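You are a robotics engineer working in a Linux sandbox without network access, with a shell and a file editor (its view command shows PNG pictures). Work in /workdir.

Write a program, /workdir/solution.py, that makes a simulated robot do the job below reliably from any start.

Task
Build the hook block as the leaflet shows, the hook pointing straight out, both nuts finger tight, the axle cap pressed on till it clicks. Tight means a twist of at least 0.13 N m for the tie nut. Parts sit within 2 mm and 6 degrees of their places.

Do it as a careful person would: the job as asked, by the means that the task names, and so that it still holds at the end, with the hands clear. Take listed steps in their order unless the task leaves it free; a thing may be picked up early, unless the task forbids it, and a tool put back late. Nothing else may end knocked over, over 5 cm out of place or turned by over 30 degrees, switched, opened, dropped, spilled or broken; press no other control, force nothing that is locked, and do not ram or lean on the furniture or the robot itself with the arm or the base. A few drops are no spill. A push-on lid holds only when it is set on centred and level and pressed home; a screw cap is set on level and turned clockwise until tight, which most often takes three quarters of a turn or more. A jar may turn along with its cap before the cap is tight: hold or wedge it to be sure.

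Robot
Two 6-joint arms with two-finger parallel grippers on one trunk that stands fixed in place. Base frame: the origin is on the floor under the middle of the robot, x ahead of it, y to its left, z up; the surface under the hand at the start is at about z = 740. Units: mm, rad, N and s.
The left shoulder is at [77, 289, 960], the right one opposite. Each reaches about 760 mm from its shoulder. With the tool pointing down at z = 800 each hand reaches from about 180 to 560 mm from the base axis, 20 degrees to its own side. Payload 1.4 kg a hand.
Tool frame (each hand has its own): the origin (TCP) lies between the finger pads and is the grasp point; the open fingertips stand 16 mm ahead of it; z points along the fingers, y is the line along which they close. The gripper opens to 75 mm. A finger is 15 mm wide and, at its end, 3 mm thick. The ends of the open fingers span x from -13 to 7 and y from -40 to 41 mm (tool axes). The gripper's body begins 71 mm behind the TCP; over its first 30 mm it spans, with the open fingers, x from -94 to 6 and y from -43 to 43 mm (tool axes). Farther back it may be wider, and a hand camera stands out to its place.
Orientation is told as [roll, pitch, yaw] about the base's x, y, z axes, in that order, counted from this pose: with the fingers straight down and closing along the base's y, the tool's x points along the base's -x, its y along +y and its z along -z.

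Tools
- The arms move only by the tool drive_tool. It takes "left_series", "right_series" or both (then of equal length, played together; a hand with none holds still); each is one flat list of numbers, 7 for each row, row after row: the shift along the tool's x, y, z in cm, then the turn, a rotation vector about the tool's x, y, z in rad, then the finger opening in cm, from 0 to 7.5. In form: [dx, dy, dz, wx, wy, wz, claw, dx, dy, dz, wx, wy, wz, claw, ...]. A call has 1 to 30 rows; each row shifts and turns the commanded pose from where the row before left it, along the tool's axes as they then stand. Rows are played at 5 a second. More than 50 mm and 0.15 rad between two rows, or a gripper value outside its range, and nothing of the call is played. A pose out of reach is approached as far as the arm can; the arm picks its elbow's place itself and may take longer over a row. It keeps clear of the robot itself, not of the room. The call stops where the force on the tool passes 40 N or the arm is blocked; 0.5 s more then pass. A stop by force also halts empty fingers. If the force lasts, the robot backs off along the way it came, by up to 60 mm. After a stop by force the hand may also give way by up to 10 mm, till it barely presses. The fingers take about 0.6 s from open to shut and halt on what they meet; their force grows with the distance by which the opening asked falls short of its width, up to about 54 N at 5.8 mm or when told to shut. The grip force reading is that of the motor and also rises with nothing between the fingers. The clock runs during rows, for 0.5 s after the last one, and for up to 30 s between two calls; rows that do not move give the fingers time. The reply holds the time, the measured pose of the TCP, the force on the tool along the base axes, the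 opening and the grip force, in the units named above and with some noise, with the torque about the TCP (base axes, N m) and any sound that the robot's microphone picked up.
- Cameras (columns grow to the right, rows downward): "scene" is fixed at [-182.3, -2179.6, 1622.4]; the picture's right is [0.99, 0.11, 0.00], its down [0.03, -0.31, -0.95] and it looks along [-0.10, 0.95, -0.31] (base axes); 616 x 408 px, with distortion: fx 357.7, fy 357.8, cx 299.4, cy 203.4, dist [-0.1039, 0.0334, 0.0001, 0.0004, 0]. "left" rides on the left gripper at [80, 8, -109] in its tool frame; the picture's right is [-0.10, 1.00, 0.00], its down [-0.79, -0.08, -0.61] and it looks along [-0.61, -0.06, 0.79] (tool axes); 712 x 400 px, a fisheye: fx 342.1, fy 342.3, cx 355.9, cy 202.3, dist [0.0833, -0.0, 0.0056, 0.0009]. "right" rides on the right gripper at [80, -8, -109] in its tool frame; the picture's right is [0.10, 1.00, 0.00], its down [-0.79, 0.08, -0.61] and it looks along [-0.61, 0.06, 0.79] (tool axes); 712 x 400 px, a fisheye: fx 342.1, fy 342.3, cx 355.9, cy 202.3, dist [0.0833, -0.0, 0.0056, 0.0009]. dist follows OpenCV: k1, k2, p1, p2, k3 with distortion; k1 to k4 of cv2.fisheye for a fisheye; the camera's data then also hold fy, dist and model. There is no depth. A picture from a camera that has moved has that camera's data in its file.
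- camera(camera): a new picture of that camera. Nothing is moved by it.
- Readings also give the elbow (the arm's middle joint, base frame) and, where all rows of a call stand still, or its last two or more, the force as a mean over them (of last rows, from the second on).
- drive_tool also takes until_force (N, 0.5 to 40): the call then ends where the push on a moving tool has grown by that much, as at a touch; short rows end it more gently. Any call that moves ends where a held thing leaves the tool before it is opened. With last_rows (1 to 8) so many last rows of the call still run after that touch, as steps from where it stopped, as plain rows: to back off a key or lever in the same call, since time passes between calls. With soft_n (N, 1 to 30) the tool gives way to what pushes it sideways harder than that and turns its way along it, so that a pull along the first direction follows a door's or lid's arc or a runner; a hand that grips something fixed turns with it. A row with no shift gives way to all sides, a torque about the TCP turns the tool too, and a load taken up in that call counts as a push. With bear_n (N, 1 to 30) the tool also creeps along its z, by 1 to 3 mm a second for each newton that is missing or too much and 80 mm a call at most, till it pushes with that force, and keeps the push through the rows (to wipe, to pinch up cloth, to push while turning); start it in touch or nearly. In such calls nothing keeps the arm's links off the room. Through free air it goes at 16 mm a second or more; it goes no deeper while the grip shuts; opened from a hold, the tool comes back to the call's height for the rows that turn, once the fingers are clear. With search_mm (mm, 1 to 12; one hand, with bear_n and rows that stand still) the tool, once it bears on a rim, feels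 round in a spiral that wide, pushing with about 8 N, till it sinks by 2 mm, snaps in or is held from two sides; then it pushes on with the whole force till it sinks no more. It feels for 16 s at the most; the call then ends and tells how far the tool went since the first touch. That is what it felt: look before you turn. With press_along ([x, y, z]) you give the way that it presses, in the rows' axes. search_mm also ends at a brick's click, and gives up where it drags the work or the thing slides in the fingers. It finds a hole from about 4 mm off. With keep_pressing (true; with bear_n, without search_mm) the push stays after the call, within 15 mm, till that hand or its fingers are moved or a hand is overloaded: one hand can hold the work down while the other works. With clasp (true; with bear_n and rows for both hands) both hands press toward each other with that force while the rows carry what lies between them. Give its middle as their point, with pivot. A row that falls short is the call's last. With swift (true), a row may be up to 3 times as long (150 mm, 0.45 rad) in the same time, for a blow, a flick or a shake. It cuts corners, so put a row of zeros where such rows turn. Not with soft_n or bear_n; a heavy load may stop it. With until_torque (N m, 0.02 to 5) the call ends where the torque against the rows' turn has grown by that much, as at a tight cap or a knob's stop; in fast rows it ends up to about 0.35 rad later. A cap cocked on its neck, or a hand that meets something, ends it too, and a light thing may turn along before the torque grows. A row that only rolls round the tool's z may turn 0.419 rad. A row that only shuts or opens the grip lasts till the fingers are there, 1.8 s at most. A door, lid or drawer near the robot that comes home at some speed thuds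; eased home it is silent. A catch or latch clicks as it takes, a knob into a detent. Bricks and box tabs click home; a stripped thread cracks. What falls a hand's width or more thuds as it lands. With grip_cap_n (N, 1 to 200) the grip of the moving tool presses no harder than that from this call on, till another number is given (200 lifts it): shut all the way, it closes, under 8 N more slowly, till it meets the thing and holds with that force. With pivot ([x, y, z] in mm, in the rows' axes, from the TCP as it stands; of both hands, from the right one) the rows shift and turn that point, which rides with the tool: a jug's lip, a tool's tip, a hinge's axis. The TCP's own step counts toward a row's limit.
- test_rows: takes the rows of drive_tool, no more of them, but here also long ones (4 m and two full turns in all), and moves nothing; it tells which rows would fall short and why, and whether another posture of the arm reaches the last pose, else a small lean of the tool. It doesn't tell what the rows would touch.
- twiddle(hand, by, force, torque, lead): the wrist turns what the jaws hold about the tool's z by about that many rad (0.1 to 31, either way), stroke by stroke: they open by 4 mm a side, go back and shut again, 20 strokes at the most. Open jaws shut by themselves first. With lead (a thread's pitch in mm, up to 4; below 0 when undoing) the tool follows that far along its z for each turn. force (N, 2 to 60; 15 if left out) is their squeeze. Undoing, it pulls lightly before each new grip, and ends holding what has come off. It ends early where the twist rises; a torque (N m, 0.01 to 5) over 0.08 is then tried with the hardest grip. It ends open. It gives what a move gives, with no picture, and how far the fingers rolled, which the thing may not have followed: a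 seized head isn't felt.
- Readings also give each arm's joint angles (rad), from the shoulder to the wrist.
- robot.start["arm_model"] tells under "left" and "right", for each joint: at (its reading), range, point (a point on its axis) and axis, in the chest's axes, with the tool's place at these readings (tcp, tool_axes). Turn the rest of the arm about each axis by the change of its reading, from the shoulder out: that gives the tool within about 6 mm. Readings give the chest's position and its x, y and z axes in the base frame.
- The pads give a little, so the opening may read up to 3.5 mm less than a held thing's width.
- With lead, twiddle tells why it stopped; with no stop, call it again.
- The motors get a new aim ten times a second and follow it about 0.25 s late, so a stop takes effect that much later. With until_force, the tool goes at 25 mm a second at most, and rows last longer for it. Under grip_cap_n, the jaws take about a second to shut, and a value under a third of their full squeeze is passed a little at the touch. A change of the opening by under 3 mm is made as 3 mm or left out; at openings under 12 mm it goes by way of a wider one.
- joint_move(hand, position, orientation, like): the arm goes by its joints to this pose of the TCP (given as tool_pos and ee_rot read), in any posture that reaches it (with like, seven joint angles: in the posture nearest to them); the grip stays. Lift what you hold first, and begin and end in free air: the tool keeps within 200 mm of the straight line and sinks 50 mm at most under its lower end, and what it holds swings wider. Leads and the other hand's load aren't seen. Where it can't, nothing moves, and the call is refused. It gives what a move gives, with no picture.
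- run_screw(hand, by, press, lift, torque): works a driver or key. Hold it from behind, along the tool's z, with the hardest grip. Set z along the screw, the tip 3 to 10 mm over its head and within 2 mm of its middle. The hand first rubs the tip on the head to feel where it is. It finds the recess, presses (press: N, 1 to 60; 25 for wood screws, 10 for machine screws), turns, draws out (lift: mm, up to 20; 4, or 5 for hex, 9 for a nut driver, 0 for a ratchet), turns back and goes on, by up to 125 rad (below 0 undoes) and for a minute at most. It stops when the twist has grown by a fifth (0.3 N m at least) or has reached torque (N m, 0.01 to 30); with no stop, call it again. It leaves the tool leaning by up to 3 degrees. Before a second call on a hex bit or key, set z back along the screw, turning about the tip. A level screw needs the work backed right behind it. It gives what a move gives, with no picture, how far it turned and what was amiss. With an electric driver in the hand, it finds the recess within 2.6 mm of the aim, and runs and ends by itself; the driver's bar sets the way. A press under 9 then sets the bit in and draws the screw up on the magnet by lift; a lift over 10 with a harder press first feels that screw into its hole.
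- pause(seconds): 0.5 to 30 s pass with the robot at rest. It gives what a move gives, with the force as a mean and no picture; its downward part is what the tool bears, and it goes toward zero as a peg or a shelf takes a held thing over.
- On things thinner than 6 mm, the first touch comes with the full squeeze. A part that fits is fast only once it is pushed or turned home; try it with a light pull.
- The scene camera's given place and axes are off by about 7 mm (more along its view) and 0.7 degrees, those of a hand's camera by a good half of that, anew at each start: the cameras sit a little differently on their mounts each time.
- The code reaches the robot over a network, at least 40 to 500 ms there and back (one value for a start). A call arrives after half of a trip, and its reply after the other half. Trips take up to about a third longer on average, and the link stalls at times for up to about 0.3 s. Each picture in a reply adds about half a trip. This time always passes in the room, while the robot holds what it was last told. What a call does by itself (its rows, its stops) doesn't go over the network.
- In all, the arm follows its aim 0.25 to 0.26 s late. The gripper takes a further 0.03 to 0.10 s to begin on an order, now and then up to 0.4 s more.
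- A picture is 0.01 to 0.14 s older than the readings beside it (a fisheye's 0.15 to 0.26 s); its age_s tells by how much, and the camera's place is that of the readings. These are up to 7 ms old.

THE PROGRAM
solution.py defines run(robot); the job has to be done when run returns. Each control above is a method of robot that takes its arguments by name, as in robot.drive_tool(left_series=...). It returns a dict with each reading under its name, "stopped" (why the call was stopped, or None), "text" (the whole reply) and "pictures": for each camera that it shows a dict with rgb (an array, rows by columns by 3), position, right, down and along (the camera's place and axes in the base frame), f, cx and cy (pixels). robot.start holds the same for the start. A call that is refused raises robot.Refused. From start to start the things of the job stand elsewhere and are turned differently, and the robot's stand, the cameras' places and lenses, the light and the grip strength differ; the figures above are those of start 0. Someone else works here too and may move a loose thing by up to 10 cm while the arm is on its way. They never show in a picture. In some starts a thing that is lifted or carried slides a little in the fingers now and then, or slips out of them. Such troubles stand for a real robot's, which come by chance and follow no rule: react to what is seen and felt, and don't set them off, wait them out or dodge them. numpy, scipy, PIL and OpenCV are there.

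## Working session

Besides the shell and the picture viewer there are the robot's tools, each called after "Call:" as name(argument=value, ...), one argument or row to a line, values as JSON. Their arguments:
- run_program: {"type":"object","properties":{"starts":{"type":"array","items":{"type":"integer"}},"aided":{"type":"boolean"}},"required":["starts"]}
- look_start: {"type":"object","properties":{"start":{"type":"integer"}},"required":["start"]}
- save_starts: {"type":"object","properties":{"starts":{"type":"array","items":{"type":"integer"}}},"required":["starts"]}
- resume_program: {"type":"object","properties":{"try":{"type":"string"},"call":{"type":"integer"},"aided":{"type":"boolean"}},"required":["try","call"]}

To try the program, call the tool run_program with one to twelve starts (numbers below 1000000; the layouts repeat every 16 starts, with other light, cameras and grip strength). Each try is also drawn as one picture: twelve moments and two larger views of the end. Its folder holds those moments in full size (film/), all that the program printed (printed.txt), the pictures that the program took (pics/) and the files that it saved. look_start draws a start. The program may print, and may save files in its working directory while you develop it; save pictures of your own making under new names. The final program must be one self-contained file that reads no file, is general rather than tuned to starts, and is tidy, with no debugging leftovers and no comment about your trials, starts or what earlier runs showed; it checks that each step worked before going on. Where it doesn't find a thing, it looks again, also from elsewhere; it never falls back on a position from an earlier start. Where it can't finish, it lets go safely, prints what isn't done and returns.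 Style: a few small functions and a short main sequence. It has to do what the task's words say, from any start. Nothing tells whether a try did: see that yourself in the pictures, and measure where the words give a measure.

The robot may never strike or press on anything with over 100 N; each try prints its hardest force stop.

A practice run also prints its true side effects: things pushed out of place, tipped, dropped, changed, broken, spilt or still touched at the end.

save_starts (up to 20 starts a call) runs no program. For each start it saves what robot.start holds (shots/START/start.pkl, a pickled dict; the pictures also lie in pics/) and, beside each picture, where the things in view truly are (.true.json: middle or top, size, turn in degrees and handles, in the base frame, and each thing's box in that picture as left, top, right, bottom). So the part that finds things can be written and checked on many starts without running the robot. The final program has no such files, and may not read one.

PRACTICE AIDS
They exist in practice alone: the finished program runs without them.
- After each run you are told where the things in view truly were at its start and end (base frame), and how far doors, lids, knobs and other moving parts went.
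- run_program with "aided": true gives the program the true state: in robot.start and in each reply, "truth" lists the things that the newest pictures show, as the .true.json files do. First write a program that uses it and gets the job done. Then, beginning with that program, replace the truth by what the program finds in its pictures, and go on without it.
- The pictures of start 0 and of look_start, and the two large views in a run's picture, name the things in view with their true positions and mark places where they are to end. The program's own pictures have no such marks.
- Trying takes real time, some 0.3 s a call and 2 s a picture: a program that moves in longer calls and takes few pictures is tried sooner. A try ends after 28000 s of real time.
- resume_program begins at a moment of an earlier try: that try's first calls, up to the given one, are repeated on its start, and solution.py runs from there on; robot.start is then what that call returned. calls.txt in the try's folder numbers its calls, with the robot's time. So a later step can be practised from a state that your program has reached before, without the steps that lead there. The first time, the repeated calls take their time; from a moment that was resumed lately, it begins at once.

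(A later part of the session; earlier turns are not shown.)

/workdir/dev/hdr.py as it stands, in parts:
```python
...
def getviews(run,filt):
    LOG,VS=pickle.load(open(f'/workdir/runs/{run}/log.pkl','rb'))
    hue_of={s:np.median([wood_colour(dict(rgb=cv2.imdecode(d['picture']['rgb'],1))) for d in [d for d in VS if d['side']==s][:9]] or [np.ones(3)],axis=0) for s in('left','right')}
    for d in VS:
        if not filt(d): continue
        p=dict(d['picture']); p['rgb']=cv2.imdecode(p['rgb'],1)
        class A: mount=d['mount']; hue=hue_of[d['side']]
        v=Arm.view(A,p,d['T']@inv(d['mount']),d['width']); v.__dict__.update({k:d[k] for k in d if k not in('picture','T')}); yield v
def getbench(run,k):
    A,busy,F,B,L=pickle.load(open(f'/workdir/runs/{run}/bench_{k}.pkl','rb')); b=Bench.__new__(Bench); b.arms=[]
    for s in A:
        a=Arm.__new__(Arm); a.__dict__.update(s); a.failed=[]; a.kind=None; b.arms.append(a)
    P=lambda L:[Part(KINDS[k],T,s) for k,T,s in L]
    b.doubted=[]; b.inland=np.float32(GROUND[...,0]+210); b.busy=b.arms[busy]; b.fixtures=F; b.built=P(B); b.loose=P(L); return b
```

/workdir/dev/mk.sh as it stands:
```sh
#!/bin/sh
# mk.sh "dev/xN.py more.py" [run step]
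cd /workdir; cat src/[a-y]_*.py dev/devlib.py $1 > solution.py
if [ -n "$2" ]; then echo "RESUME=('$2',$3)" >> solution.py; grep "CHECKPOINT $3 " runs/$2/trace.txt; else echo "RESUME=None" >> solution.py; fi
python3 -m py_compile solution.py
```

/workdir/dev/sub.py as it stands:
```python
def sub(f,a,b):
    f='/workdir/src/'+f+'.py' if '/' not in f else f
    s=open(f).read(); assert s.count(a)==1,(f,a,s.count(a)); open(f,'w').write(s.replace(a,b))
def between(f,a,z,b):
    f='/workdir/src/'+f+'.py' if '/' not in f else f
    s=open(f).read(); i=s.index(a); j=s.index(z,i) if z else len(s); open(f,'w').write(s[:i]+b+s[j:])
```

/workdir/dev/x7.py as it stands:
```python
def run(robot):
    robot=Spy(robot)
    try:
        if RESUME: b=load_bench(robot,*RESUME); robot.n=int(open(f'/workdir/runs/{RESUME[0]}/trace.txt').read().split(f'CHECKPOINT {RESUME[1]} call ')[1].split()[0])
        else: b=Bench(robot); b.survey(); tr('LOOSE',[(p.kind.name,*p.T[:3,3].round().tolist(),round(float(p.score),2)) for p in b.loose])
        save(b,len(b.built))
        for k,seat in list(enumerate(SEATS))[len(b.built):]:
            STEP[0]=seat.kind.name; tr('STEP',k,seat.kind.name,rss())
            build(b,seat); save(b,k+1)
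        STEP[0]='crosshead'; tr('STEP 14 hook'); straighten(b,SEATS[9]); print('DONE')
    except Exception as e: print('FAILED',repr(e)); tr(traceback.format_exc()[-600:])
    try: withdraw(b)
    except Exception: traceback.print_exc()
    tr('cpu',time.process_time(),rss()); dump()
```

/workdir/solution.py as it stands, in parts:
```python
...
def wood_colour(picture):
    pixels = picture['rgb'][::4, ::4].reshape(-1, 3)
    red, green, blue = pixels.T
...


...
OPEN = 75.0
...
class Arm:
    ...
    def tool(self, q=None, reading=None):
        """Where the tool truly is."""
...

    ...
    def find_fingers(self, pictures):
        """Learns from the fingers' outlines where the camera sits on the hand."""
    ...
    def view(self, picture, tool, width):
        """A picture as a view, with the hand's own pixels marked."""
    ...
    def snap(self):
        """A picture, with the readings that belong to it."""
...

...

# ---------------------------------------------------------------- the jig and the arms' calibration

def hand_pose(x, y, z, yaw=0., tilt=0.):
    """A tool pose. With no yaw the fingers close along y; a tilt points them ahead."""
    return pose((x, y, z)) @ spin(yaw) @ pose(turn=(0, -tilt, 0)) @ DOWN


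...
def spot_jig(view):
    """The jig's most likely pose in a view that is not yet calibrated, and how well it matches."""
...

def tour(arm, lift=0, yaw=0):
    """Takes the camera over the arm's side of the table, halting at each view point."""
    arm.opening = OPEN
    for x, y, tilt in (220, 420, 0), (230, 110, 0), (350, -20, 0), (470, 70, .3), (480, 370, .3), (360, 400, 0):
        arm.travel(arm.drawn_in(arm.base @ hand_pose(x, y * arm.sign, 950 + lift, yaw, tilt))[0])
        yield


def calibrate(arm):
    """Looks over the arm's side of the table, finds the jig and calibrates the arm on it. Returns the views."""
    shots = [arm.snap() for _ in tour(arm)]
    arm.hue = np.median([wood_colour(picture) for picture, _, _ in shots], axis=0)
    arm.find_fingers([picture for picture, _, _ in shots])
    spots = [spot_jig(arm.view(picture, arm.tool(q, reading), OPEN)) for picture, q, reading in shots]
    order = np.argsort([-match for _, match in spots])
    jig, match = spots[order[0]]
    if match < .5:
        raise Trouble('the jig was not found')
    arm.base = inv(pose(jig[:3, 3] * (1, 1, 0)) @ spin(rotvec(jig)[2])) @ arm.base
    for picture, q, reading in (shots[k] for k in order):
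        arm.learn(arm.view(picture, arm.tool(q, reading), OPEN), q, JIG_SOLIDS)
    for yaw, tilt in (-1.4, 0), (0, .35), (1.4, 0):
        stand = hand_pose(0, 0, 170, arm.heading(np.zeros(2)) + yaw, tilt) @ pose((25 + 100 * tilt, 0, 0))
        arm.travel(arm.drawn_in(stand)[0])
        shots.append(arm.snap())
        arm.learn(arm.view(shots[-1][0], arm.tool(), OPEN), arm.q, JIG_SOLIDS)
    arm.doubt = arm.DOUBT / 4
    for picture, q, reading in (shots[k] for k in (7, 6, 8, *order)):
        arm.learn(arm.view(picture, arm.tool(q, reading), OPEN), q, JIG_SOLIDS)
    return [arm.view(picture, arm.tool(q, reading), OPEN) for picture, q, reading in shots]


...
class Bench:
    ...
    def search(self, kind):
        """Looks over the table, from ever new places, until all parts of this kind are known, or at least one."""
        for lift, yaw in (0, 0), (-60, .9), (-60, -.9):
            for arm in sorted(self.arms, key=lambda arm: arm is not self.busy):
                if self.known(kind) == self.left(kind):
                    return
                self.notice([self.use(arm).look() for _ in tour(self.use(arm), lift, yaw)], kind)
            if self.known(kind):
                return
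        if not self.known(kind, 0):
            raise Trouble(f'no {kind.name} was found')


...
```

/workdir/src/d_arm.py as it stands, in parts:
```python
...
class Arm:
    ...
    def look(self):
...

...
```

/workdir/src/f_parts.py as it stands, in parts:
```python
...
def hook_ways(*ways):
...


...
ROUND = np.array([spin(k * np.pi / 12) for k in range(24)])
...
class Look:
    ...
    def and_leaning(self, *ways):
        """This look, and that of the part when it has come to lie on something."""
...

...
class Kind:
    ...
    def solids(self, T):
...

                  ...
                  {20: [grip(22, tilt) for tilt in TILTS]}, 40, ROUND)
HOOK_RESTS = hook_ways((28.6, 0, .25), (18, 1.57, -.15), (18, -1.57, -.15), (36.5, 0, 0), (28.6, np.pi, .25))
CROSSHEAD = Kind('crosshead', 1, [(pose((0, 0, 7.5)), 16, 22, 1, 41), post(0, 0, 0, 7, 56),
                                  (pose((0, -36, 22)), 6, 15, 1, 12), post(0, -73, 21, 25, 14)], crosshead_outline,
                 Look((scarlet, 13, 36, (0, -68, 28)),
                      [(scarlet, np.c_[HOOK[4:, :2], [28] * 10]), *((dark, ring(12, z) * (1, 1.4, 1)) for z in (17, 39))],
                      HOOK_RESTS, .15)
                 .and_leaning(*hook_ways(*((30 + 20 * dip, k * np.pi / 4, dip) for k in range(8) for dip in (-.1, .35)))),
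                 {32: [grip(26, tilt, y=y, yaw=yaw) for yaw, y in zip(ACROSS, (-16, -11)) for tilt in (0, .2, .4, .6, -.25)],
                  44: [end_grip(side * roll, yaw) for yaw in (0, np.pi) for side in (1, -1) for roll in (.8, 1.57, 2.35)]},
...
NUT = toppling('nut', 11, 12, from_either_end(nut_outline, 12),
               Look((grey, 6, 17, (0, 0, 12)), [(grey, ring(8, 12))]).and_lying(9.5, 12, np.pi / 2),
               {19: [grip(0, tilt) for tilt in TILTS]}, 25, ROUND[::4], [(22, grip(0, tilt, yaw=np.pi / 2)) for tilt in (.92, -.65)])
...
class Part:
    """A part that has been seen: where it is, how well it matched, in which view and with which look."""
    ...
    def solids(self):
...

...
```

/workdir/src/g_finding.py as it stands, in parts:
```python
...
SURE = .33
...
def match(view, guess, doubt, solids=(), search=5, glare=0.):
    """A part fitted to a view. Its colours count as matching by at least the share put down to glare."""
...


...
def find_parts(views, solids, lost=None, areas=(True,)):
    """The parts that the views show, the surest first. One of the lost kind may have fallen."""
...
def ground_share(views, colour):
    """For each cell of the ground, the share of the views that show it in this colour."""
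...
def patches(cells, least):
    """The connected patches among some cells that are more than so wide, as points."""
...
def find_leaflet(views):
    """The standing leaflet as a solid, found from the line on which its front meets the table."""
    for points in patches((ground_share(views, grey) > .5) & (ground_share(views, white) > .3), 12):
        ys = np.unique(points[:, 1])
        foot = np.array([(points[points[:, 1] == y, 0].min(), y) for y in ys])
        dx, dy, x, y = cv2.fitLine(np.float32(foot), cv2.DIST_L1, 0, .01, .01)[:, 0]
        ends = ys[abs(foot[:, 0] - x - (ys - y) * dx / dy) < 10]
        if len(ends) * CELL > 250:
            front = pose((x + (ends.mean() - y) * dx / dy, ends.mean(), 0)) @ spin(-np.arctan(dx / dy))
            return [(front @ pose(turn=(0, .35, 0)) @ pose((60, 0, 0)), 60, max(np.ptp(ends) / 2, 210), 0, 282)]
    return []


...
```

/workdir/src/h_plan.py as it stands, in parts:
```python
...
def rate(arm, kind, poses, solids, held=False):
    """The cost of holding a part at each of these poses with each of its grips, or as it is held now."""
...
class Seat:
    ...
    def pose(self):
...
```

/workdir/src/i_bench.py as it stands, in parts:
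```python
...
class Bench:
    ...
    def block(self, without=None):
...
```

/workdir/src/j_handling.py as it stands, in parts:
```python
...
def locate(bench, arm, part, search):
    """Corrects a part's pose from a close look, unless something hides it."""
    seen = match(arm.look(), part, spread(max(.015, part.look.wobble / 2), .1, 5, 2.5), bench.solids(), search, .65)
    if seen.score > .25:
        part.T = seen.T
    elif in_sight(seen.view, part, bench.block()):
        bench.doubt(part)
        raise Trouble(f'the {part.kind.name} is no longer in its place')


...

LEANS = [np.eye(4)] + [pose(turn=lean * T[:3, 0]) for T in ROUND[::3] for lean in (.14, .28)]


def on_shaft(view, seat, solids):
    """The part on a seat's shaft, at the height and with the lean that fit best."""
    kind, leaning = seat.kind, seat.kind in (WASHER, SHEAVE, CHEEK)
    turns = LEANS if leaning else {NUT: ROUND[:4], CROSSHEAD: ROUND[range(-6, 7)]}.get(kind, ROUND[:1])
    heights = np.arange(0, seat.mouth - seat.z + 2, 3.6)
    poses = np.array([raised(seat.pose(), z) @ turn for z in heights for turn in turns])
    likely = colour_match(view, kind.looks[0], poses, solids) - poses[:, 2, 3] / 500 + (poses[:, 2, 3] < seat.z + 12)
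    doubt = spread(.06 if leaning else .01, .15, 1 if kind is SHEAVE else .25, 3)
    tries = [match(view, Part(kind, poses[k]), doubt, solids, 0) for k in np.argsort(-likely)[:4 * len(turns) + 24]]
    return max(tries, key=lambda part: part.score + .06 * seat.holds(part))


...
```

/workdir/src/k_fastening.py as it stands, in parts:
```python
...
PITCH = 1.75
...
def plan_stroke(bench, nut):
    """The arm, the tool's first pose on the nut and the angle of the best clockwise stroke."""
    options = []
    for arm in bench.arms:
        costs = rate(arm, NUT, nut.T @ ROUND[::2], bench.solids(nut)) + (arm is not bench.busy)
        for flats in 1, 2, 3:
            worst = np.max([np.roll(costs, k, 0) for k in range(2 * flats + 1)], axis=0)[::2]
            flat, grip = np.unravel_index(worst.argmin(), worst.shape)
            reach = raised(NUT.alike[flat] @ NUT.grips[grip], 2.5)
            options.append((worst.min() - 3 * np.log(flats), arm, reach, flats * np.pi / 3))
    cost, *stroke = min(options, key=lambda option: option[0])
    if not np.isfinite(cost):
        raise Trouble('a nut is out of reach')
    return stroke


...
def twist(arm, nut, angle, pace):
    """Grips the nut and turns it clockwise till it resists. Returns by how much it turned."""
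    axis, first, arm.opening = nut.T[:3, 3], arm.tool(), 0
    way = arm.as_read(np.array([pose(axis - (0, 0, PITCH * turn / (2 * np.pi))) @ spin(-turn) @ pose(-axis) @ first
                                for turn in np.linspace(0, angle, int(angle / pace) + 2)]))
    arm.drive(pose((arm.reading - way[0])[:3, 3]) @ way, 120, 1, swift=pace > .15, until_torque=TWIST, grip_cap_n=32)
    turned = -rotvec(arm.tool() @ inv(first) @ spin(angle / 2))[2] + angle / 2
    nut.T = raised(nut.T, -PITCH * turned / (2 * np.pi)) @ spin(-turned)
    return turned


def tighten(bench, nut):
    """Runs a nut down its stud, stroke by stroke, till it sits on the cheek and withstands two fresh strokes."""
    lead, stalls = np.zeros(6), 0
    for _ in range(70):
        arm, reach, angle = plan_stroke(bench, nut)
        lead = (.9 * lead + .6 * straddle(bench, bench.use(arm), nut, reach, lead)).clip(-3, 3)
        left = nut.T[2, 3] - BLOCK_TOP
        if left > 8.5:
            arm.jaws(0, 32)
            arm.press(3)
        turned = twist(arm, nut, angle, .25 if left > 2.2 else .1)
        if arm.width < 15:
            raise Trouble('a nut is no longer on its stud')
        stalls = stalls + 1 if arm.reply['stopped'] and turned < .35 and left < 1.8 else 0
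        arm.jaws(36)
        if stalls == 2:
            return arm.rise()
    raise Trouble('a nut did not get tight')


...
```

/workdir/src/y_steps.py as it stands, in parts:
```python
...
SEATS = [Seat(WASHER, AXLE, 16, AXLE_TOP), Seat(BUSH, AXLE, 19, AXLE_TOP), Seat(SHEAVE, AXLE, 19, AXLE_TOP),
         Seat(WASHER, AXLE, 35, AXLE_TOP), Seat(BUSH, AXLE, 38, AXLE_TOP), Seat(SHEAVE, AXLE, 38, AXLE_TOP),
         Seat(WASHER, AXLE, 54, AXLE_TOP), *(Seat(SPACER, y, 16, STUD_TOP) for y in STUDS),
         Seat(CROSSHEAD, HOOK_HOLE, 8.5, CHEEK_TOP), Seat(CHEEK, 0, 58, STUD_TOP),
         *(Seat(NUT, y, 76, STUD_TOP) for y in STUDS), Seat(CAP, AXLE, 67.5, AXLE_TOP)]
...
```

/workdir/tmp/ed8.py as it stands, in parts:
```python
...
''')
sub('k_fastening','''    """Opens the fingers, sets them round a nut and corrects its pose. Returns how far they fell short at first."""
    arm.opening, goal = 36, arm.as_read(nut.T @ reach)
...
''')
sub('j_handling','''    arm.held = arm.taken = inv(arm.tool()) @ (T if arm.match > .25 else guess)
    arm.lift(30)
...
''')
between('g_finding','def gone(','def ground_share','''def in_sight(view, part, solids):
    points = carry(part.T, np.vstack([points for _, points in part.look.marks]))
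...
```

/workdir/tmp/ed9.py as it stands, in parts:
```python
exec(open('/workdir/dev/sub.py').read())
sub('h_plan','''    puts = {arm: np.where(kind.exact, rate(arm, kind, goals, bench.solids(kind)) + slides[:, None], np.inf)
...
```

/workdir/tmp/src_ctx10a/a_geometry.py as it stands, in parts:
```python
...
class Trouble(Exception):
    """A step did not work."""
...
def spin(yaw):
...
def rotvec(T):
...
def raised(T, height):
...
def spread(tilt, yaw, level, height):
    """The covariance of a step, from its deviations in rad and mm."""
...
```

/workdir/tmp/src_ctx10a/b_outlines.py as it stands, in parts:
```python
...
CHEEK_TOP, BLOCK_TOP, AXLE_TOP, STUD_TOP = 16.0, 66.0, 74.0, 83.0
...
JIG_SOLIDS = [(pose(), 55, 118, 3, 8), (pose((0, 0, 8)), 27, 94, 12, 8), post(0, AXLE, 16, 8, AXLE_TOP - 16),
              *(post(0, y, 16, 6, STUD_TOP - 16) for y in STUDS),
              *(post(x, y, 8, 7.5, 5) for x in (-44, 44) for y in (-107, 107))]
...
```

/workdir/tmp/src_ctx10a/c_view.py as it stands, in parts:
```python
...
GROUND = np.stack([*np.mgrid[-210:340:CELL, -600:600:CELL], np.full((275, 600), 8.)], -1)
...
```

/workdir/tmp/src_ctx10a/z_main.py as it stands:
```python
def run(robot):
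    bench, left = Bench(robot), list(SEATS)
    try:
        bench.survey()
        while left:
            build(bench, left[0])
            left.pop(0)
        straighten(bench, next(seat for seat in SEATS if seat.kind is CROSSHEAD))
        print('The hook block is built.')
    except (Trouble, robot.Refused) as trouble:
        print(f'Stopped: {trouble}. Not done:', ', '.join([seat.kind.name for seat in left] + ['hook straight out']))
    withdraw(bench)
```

View /workdir/tmp/a.png

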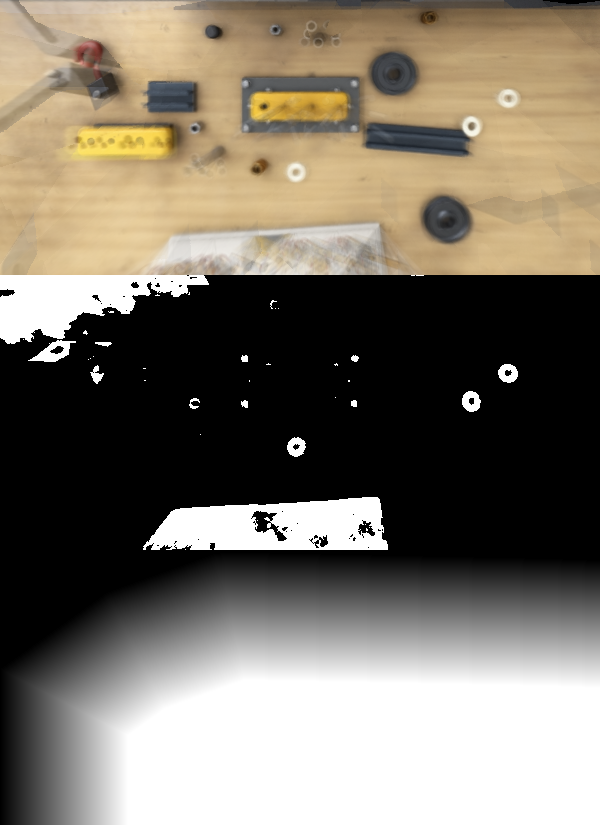

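```bash
cd /workdir; cp -r src tmp/src_ctx11a; cat > tmp/d4.py <<'E'
exec(open('/workdir/dev/hdr.py').read())
import os
OVER=pose((0,0,56),(0,np.pi,0))
for r in sorted(glob.glob('runs/04[1-3]_start*')):
    r=os.path.basename(r); out=[]
    try: V=list(getviews(r,lambda d:d['tag'].endswith('crosshead') and d.get('item') is not None and d['item'][0]==4 and d['tag'].startswith('locate')))
    except Exception as e: print(r,e); continue
    for v in V:
        T=v.item[1]; d=spread(.075,.1,5,2.5)
        a=match(v,Part(CROSSHEAD,T),d,JIG_SOLIDS,6,.65); b=match(v,Part(CROSSHEAD,a.T@OVER),d,JIG_SOLIDS,6,.65)
        out.append('%.2f/%.2f'%(a.score,b.score)+('!' if b.score>a.score else ''))
    print(r,*out)
E
python3 tmp/d4.py 2>&1 | cut -c1-400
```

```text
041_start48 0.62/0.39 0.51/0.38
041_start50 0.57/0.32 0.58/0.34
041_start51 0.73/0.42 0.65/0.39 0.54/0.40 0.55/0.42 0.39/0.37 0.64/0.40 0.62/0.38 0.63/0.37 0.63/0.39
041_start52 0.51/0.36 0.49/0.39 0.50/0.49 0.44/0.40 0.59/0.35 0.58/0.35 0.49/0.30 0.51/0.31 0.11/0.09 0.63/0.39 0.59/0.36
041_start53 0.60/0.39 0.63/0.39 0.50/0.38 0.55/0.36
041_start55 0.61/0.38 0.62/0.37
041_start56 0.68/0.43 0.62/0.38
041_start57 0.58/0.38 0.55/0.36
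041_start58 0.51/0.36 0.46/0.31
041_start60 0.66/0.36 0.63/0.35 0.49/0.28 0.52/0.30
041_start61 0.55/0.44 0.53/0.36 0.53/0.33 0.57/0.34 0.61/0.38 0.50/0.30 0.58/0.45 0.53/0.36 0.61/0.37 0.46/0.33 0.67/0.45 0.66/0.37 0.65/0.39 0.59/0.38
041_start62 0.53/0.35 0.50/0.32 0.41/0.27 0.53/0.36
042_start64 0.61/0.40 0.52/0.38
042_start65 0.52/0.36 0.51/0.28
042_start66 0.50/0.32 0.54/0.33
042_start67 0.70/0.39 0.67/0.38
042_start68 0.55/0.39 0.55/0.40 0.39/0.34 0.35/0.30 0.51/0.42 0.45/0.33
042_start69 0.57/0.37 0.54/0.36 0.55/0.39 0.53/0.35
042_start70 0.60/0.43 0.56/0.38
042_start71 0.60/0.40 0.56/0.35
042_start72 0.66/0.40 0.62/0.36
042_start73 0.61/0.39 0.59/0.37
042_start74 0.49/0.32 0.46/0.29
042_start75 0.61/0.35 0.56/0.34
043_start67 0.72/0.42 0.66/0.38
043_start69 0.56/0.36 0.56/0.36 0.57/0.45 0.58/0.37
043_start71 0.62/0.41 0.55/0.36
043_start72 0.65/0.40 0.59/0.38
043_start74 0.52/0.32 0.48/0.30
043_start76 0.60/0.35 0.60/0.35
043_start77 0.58/0.43 0.52/0.33
043_start78 0.51/0.34 0.48/0.30
043_start79
043_start83 0.67/0.41 0.58/0.36
043_start84 0.57/0.38 0.54/0.40 0.42/0.36 0.36/0.30 0.57/0.41 0.52/0.39 0.55/0.33 0.48/0.34 0.40/0.36 0.52/0.34
043_start98 0.44/0.51! 0.37/0.46! 0.38/0.53! 0.33/0.44! 0.47/0.50! 0.41/0.47!
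```

```bash
cd /workdir; cat > tmp/ed10.py <<'E'
exec(open('/workdir/dev/sub.py').read())
sub('g_finding','''    """The standing leaflet as a solid, found from the line on which its front meets the table."""
    for points in patches((ground_share(views, grey) > .5) & (ground_share(views, white) > .3), 12):
''','''    """The leaflet that stands beyond the jig as a solid, found from the line on which its front meets the table."""
    paper = (ground_share(views, grey) > .5) & (ground_share(views, white) > .3) & (GROUND[..., 0] > 60)
    for points in sorted(patches(paper, 12), key=len, reverse=True):
''')
sub('f_parts','''HOOK_RESTS = hook_ways((28.6, 0, .25), (18, 1.57, -.15), (18, -1.57, -.15), (36.5, 0, 0), (28.6, np.pi, .25))
''','''HOOK_RESTS = hook_ways((28.6, 0, .25), (18, 1.57, -.15), (18, -1.57, -.15), (36.5, 0, 0))
HOOK_OVER = pose((0, 0, 56), (0, np.pi, 0))
''')
sub('f_parts','''                 .and_leaning(*hook_ways(*((30 + 20 * dip, k * np.pi / 4, dip) for k in range(8) for dip in (-.1, .35)))),
''','''                 .and_leaning(HOOK_RESTS[0] @ HOOK_OVER,
                              *hook_ways(*((30 + 20 * dip, k * np.pi / 4, dip) for k in range(8) for dip in (-.1, .35)))),
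''')
sub('j_handling','''    seen = match(arm.look(), part, spread(max(.015, part.look.wobble / 2), .1, 5, 2.5), bench.solids(), search, .65)
    if seen.score > .25:
''','''    doubt = spread(max(.015, part.look.wobble / 2), .1, 5, 2.5)
    seen = match(arm.look(), part, doubt, bench.solids(), search, .65)
    if part.kind is CROSSHEAD:
        over = match(seen.view, dataclasses.replace(seen, T=seen.T @ HOOK_OVER), doubt, bench.solids(), 6, .65)
        if over.score > max(SURE, seen.score + .03):
            bench.loose.append(over)
            raise Trouble('the crosshead lies the other way up')
    if seen.score > .25:
''')
sub('j_handling','''    turns = LEANS if leaning else {NUT: ROUND[:4], CROSSHEAD: ROUND[range(-6, 7)]}.get(kind, ROUND[:1])
''','''    turns = LEANS if leaning else {NUT: ROUND[:4], CROSSHEAD: SWINGS}.get(kind, ROUND[:1])
''')
sub('j_handling','''for T in ROUND[::3] for lean in (.14, .28)]
''','''for T in ROUND[::3] for lean in (.14, .28)]
SWINGS = [spin(yaw) for yaw in np.linspace(-1.5, 1.5, 61)]
''')
sub('j_handling','np.argsort(-likely)[:4 * len(turns) + 24]]','np.argsort(-likely)[:92]]')
sub('k_fastening','''    nut.T = raised(nut.T, -PITCH * turned / (2 * np.pi)) @ spin(-turned)
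''','''    nut.T = raised(nut.T, -PITCH * turned / (2 * np.pi)) @ spin(-turned)
''')
sub('k_fastening','''    for _ in range(70):
        arm, reach''','''    for _ in range(70):
        nut.T[2, 3] = max(nut.T[2, 3], BLOCK_TOP)
        arm, reach''')
E
python3 tmp/ed10.py; cat > tmp/d5.py <<'E'
exec(open('/workdir/dev/hdr.py').read())
import os
for r,k in [('043_start72',14),('043_start98',14),('043_start77',14),('043_start76',14)]:
    b=getbench(r,k); b.built=[p for p in b.built if p.kind is not CROSSHEAD]
    for v in getviews(r,lambda d:d['tag'].startswith('inspect crosshead') and d['n']>600):
        t=time.time(); p=on_shaft(v,SEATS[9],b.block()); print(r,v.n,round(p.score,2),p.T[:3,3].round(1),round(np.degrees(rotvec(p.T)[2]),1),round(time.time()-t,1))
for r in ['043_start67','043_start77','043_start69','043_start76']:
  b=getbench(r,12); 
  for nut in [p for p in b.built if p.kind is NUT]:
    for z in (67,66.5,66,65.7,65.3):
      out=[]
      for yaw in np.arange(0,1.04,.26):
        nut.T=pose((0,-30,z))@spin(yaw)
        try: a,reach,ang=plan_stroke(b,nut); out.append(a.side[0]+'%.1f'%ang)
        except Trouble: out.append('X')
      print(r,z,out)
V=list(getviews('043_start79',lambda d:d['tag'].startswith('survey')))
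V=[v for v in V if v.n==19][-9:]+[v for v in V if v.n==38][-9:]
L=find_leaflet(V); print(L[0][0][:3,3],L[0][1:])
print([(p.kind.name,p.T[:3,3].round(),round(p.score,2)) for p in find_parts(V,JIG_SOLIDS+L) if p.kind is CROSSHEAD])
E
python3 tmp/d5.py 2>&1 | cut -c1-300
```

```text
043_start72 780 0.68 [ -0.1 -69.    7.4] 6.7 1.2
043_start72 782 0.49 [ -0.1 -68.9   8.3] 6.4 1.2
043_start72 784 0.63 [ -0.1 -69.    8.2] 6.4 1.2
043_start98 745 0.31 [  0.1 -68.9   8.3] 4.1 1.2
043_start77 1121 0.7 [  0.1 -68.9   8.5] 0.5 1.2
043_start76 660 0.68 [ -0.  -69.    9.1] 0.3 1.2
Traceback (most recent call last):
  File "/workdir/tmp/d5.py", line 8, in <module>
    b=getbench(r,12);
  File "<string>", line 39, in getbench
FileNotFoundError: [Errno 2] No such file or directory: '/workdir/runs/043_start67/bench_12.pkl'
```

```bash
cd /workdir; sed -i "s/b=getbench(r,12); /b=getbench(r,11); b.built.append(Part(NUT,np.eye(4)))/; s/^for r,k in \[.*/for r,k in []:/" tmp/d5.py; python3 tmp/d5.py 2>&1 | cut -c1-300; sh dev/mk.sh dev/x7.py 043_start72 14
```

```text
043_start67 67 ['r3.1', 'r2.1', 'r2.1', 'r3.1']
043_start67 66.5 ['r3.1', 'r2.1', 'r2.1', 'r3.1']
043_start67 66 ['r3.1', 'r2.1', 'r2.1', 'r3.1']
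043_start67 65.7 ['r3.1', 'r2.1', 'r2.1', 'r3.1']
043_start67 65.3 ['X', 'X', 'X', 'X']
043_start77 67 ['r3.1', 'l2.1', 'r2.1', 'r2.1']
043_start77 66.5 ['r3.1', 'l2.1', 'r2.1', 'r2.1']
043_start77 66 ['r3.1', 'l2.1', 'r2.1', 'r2.1']
043_start77 65.7 ['r3.1', 'r2.1', 'r2.1', 'r2.1']
043_start77 65.3 ['X', 'X', 'X', 'X']
043_start69 67 ['r3.1', 'r3.1', 'r3.1', 'r3.1']
043_start69 66.5 ['r3.1', 'r3.1', 'r3.1', 'r3.1']
043_start69 66 ['r3.1', 'r3.1', 'r3.1', 'r3.1']
043_start69 65.7 ['r3.1', 'r3.1', 'r3.1', 'r3.1']
043_start69 65.3 ['r3.1', 'r3.1', 'r3.1', 'r3.1']
043_start76 67 ['r3.1', 'r3.1', 'r3.1', 'r3.1']
043_start76 66.5 ['r3.1', 'r3.1', 'r3.1', 'r3.1']
043_start76 66 ['r3.1', 'r3.1', 'r3.1', 'r3.1']
043_start76 65.7 ['r3.1', 'r3.1', 'r3.1', 'r3.1']
043_start76 65.3 ['r3.1', 'r3.1', 'r3.1', 'r3.1']
[304.77 -46.75 -20.57] (60, np.float64(210.0), 0, 282)
[('crosshead', array([ -38., -382.,    2.]), np.float64(0.37))]
CHECKPOINT 14 call 778
```

```bash
cd /workdir; cat > tmp/ed11.py <<'E'
exec(open('/workdir/dev/sub.py').read())
sub('k_fastening','''    options = []
    for arm in bench.arms:
        costs = rate(arm, NUT, nut.T @ ROUND[::2], bench.solids(nut)) + (arm is not bench.busy)
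''','''    options, clear = [], pose((0, 0, 2.5))
    for arm in bench.arms:
        costs = rate(arm, NUT, nut.T @ clear @ ROUND[::2], bench.solids(nut)) + (arm is not bench.busy)
''')
sub('k_fastening','''            reach = raised(NUT.alike[flat] @ NUT.grips[grip], 2.5)
''','''            reach = clear @ NUT.alike[flat] @ NUT.grips[grip]
''')
E
python3 tmp/ed11.py;  python3 tmp/d5.py 2>&1 | cut -c1-300 | head -20; sh dev/mk.sh dev/x7.py 043_start72 14
```

```text
043_start67 67 ['r3.1', 'r2.1', 'r2.1', 'r3.1']
043_start67 66.5 ['r3.1', 'r2.1', 'r2.1', 'r3.1']
043_start67 66 ['r3.1', 'r2.1', 'r2.1', 'r3.1']
043_start67 65.7 ['r3.1', 'r2.1', 'r2.1', 'r3.1']
043_start67 65.3 ['r3.1', 'r2.1', 'r2.1', 'r3.1']
043_start77 67 ['r2.1', 'l2.1', 'r2.1', 'l2.1']
043_start77 66.5 ['r2.1', 'l2.1', 'r2.1', 'l2.1']
043_start77 66 ['r2.1', 'l2.1', 'r2.1', 'r2.1']
043_start77 65.7 ['r2.1', 'l2.1', 'r2.1', 'r2.1']
043_start77 65.3 ['r2.1', 'l2.1', 'r2.1', 'r2.1']
043_start69 67 ['r3.1', 'r3.1', 'r3.1', 'r3.1']
043_start69 66.5 ['r3.1', 'r3.1', 'r3.1', 'r3.1']
043_start69 66 ['r3.1', 'r3.1', 'r3.1', 'r3.1']
043_start69 65.7 ['r3.1', 'r3.1', 'r3.1', 'r3.1']
043_start69 65.3 ['r3.1', 'r3.1', 'r3.1', 'r3.1']
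043_start76 67 ['r3.1', 'r3.1', 'r3.1', 'r3.1']
043_start76 66.5 ['r3.1', 'r3.1', 'r3.1', 'r3.1']
043_start76 66 ['r3.1', 'r3.1', 'r3.1', 'r3.1']
043_start76 65.7 ['r3.1', 'r3.1', 'r3.1', 'r3.1']
043_start76 65.3 ['r3.1', 'r3.1', 'r3.1', 'r3.1']
CHECKPOINT 14 call 778
```

Call:
resume_program(
  try="043_start72",
  call=778,
  aided=true,
)

```text
start 72: the program ran to its end; ended at 1632 s after 13 calls; force stops 0; side effects: none; picture: runs/044_start72/film.png
truly, at the start (base frame, mm): sheave washer middle [290.0, 183.0, 741.0], turned 15.0 degrees; sheave bush middle [734.0, 141.0, 748.0], turned 32.0 degrees; rope sheave middle [447.0, 253.0, 748.0], turned 98.0 degrees; sheave washer middle [443.0, 176.0, 741.0], turned 179.0 degrees; sheave bush middle [293.0, -5.0, 748.0], turned -176.0 degrees; rope sheave middle [336.0, 298.0, 748.0], turned 0.0 degrees; sheave washer middle [606.0, 181.0, 741.0], turned -118.0 degrees; spacer tube middle [331.0, 131.0, 761.0], turned 30.0 degrees; spacer tube middle [622.0, -21.0, 761.0], turned -142.0 degrees; crosshead with hook middle [333.0, -199.0, 760.0], turned 103.0 degrees; drilled cheek middle [553.0, -411.0, 760.0], turned -109.0 degrees; tie nut middle [322.0, -48.0, 746.0], turned 89.0 degrees; tie nut middle [376.0, -48.0, 746.0], turned -15.0 degrees; axle cap middle [499.0, -245.0, 746.0], turned -84.0 degrees; studded cheek middle [465.0, -79.0, 786.0], turned -90.0 degrees; long washer rest middle [550.0, 190.0, 748.0], turned -90.0 degrees
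truly, at the end (base frame, mm): sheave washer middle [465.0, -54.0, 776.0], turned 60.0 degrees; sheave bush middle [465.0, -54.0, 786.0], turned -97.0 degrees; rope sheave middle [465.0, -54.0, 786.0], turned -75.0 degrees; sheave washer middle [465.0, -54.0, 757.0], turned -165.0 degrees; sheave bush middle [465.0, -54.0, 767.0], turned 139.0 degrees; rope sheave middle [465.0, -55.0, 767.0], turned 142.0 degrees; sheave washer middle [465.0, -55.0, 795.0], turned -163.0 degrees; spacer tube middle [465.0, -109.0, 777.0], turned 15.0 degrees; crosshead with hook middle [463.0, -187.0, 777.0], turned -90.0 degrees; drilled cheek middle [465.0, -78.0, 802.0], turned -91.0 degrees; tie nut middle [465.0, -109.0, 812.0], turned -123.0 degrees; tie nut middle [465.0, -1.0, 812.0], turned 14.0 degrees; axle cap middle [465.0, -55.0, 813.0], turned -100.0 degrees; hook rest middle [450.0, -340.0, 748.0], turned -90.0 degrees; cheek rest middle [553.0, -411.0, 748.0], turned -109.0 degrees
DONE
```

```bash
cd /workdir
cat > tmp/ed12.py <<'E'
exec(open('/workdir/dev/sub.py').read())
sub('e_survey','''# ---------------------------------------------------------------- the jig and the arms' calibration

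def hand_pose''','''# ---------------------------------------------------------------- the jig and the arms' calibration

TOURS = (0, 0), (-60, .9), (-60, -.9)  # by how much the hand is lifted and turned on each look round


def hand_pose''')
sub('e_survey','def tour(arm, lift=0, yaw=0):','def tour(arm, lift, yaw):')
between('e_survey','def calibrate(arm):',"    for picture, q, reading in (shots[k] for k in order):",'''def find_jig(arm):
    """Looks over the arm's side of the table till it sees the jig. Returns the shots, and their order by how well."""
    for lift, yaw in TOURS:
        shots = [arm.snap() for _ in tour(arm, lift, yaw)]
        arm.hue = np.median([wood_colour(picture) for picture, _, _ in shots], axis=0)
        arm.find_fingers([picture for picture, _, _ in shots])
        spots = [spot_jig(arm.view(picture, arm.tool(q, reading), OPEN)) for picture, q, reading in shots]
        order = np.argsort([-match for _, match in spots])
        jig, match = spots[order[0]]
        if match > .5:
            arm.base = inv(pose(jig[:3, 3] * (1, 1, 0)) @ spin(rotvec(jig)[2])) @ arm.base
            return shots, order
    raise Trouble('the jig was not found')


def calibrate(arm):
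    """Calibrates the arm on views of the jig from all round. Returns the views."""
    shots, order = find_jig(arm)
''')
sub('i_bench','for lift, yaw in (0, 0), (-60, .9), (-60, -.9):','for lift, yaw in TOURS:')
sub('z_main','except (Trouble, robot.Refused) as trouble:','except Exception as trouble:')
E
python3 tmp/ed12.py
cat > dev/final.sh <<'E'
#!/bin/sh
cd /workdir; python3 - <<'P'
import glob
open('solution.py','w').write('\n\n\n'.join(open(f).read().strip('\n') for f in sorted(glob.glob('src/[a-z]_*.py')))+'\n')
P
python3 -m py_compile solution.py; wc solution.py; grep -n -E "open\(|pickle|truth|import os|/workdir" solution.py; python3 -m pyflakes solution.py 2>/dev/null; awk 'length>130' solution.py | wc -l
E
sh dev/final.sh; sed -n '/^def find_jig/,/^# ----.*parts/p' solution.py
```

```text
 1720 11062 82607 solution.py
2
def find_jig(arm):
    """Looks over the arm's side of the table till it sees the jig. Returns the shots, and their order by how well."""
    for lift, yaw in TOURS:
        shots = [arm.snap() for _ in tour(arm, lift, yaw)]
        arm.hue = np.median([wood_colour(picture) for picture, _, _ in shots], axis=0)
        arm.find_fingers([picture for picture, _, _ in shots])
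        spots = [spot_jig(arm.view(picture, arm.tool(q, reading), OPEN)) for picture, q, reading in shots]
        order = np.argsort([-match for _, match in spots])
        jig, match = spots[order[0]]
        if match > .5:
            arm.base = inv(pose(jig[:3, 3] * (1, 1, 0)) @ spin(rotvec(jig)[2])) @ arm.base
            return shots, order
    raise Trouble('the jig was not found')


def calibrate(arm):
    """Calibrates the arm on views of the jig from all round. Returns the views."""
    shots, order = find_jig(arm)
    for picture, q, reading in (shots[k] for k in order):
        arm.learn(arm.view(picture, arm.tool(q, reading), OPEN), q, JIG_SOLIDS)
    for yaw, tilt in (-1.4, 0), (0, .35), (1.4, 0):
        stand = hand_pose(0, 0, 170, arm.heading(np.zeros(2)) + yaw, tilt) @ pose((25 + 100 * tilt, 0, 0))
        arm.travel(arm.drawn_in(stand)[0])
        shots.append(arm.snap())
        arm.learn(arm.view(shots[-1][0], arm.tool(), OPEN), arm.q, JIG_SOLIDS)
    arm.doubt = arm.DOUBT / 4
    for picture, q, reading in (shots[k] for k in (7, 6, 8, *order)):
        arm.learn(arm.view(picture, arm.tool(q, reading), OPEN), q, JIG_SOLIDS)
    return [arm.view(picture, arm.tool(q, reading), OPEN) for picture, q, reading in shots]


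# ---------------------------------------------------------------- parts
```

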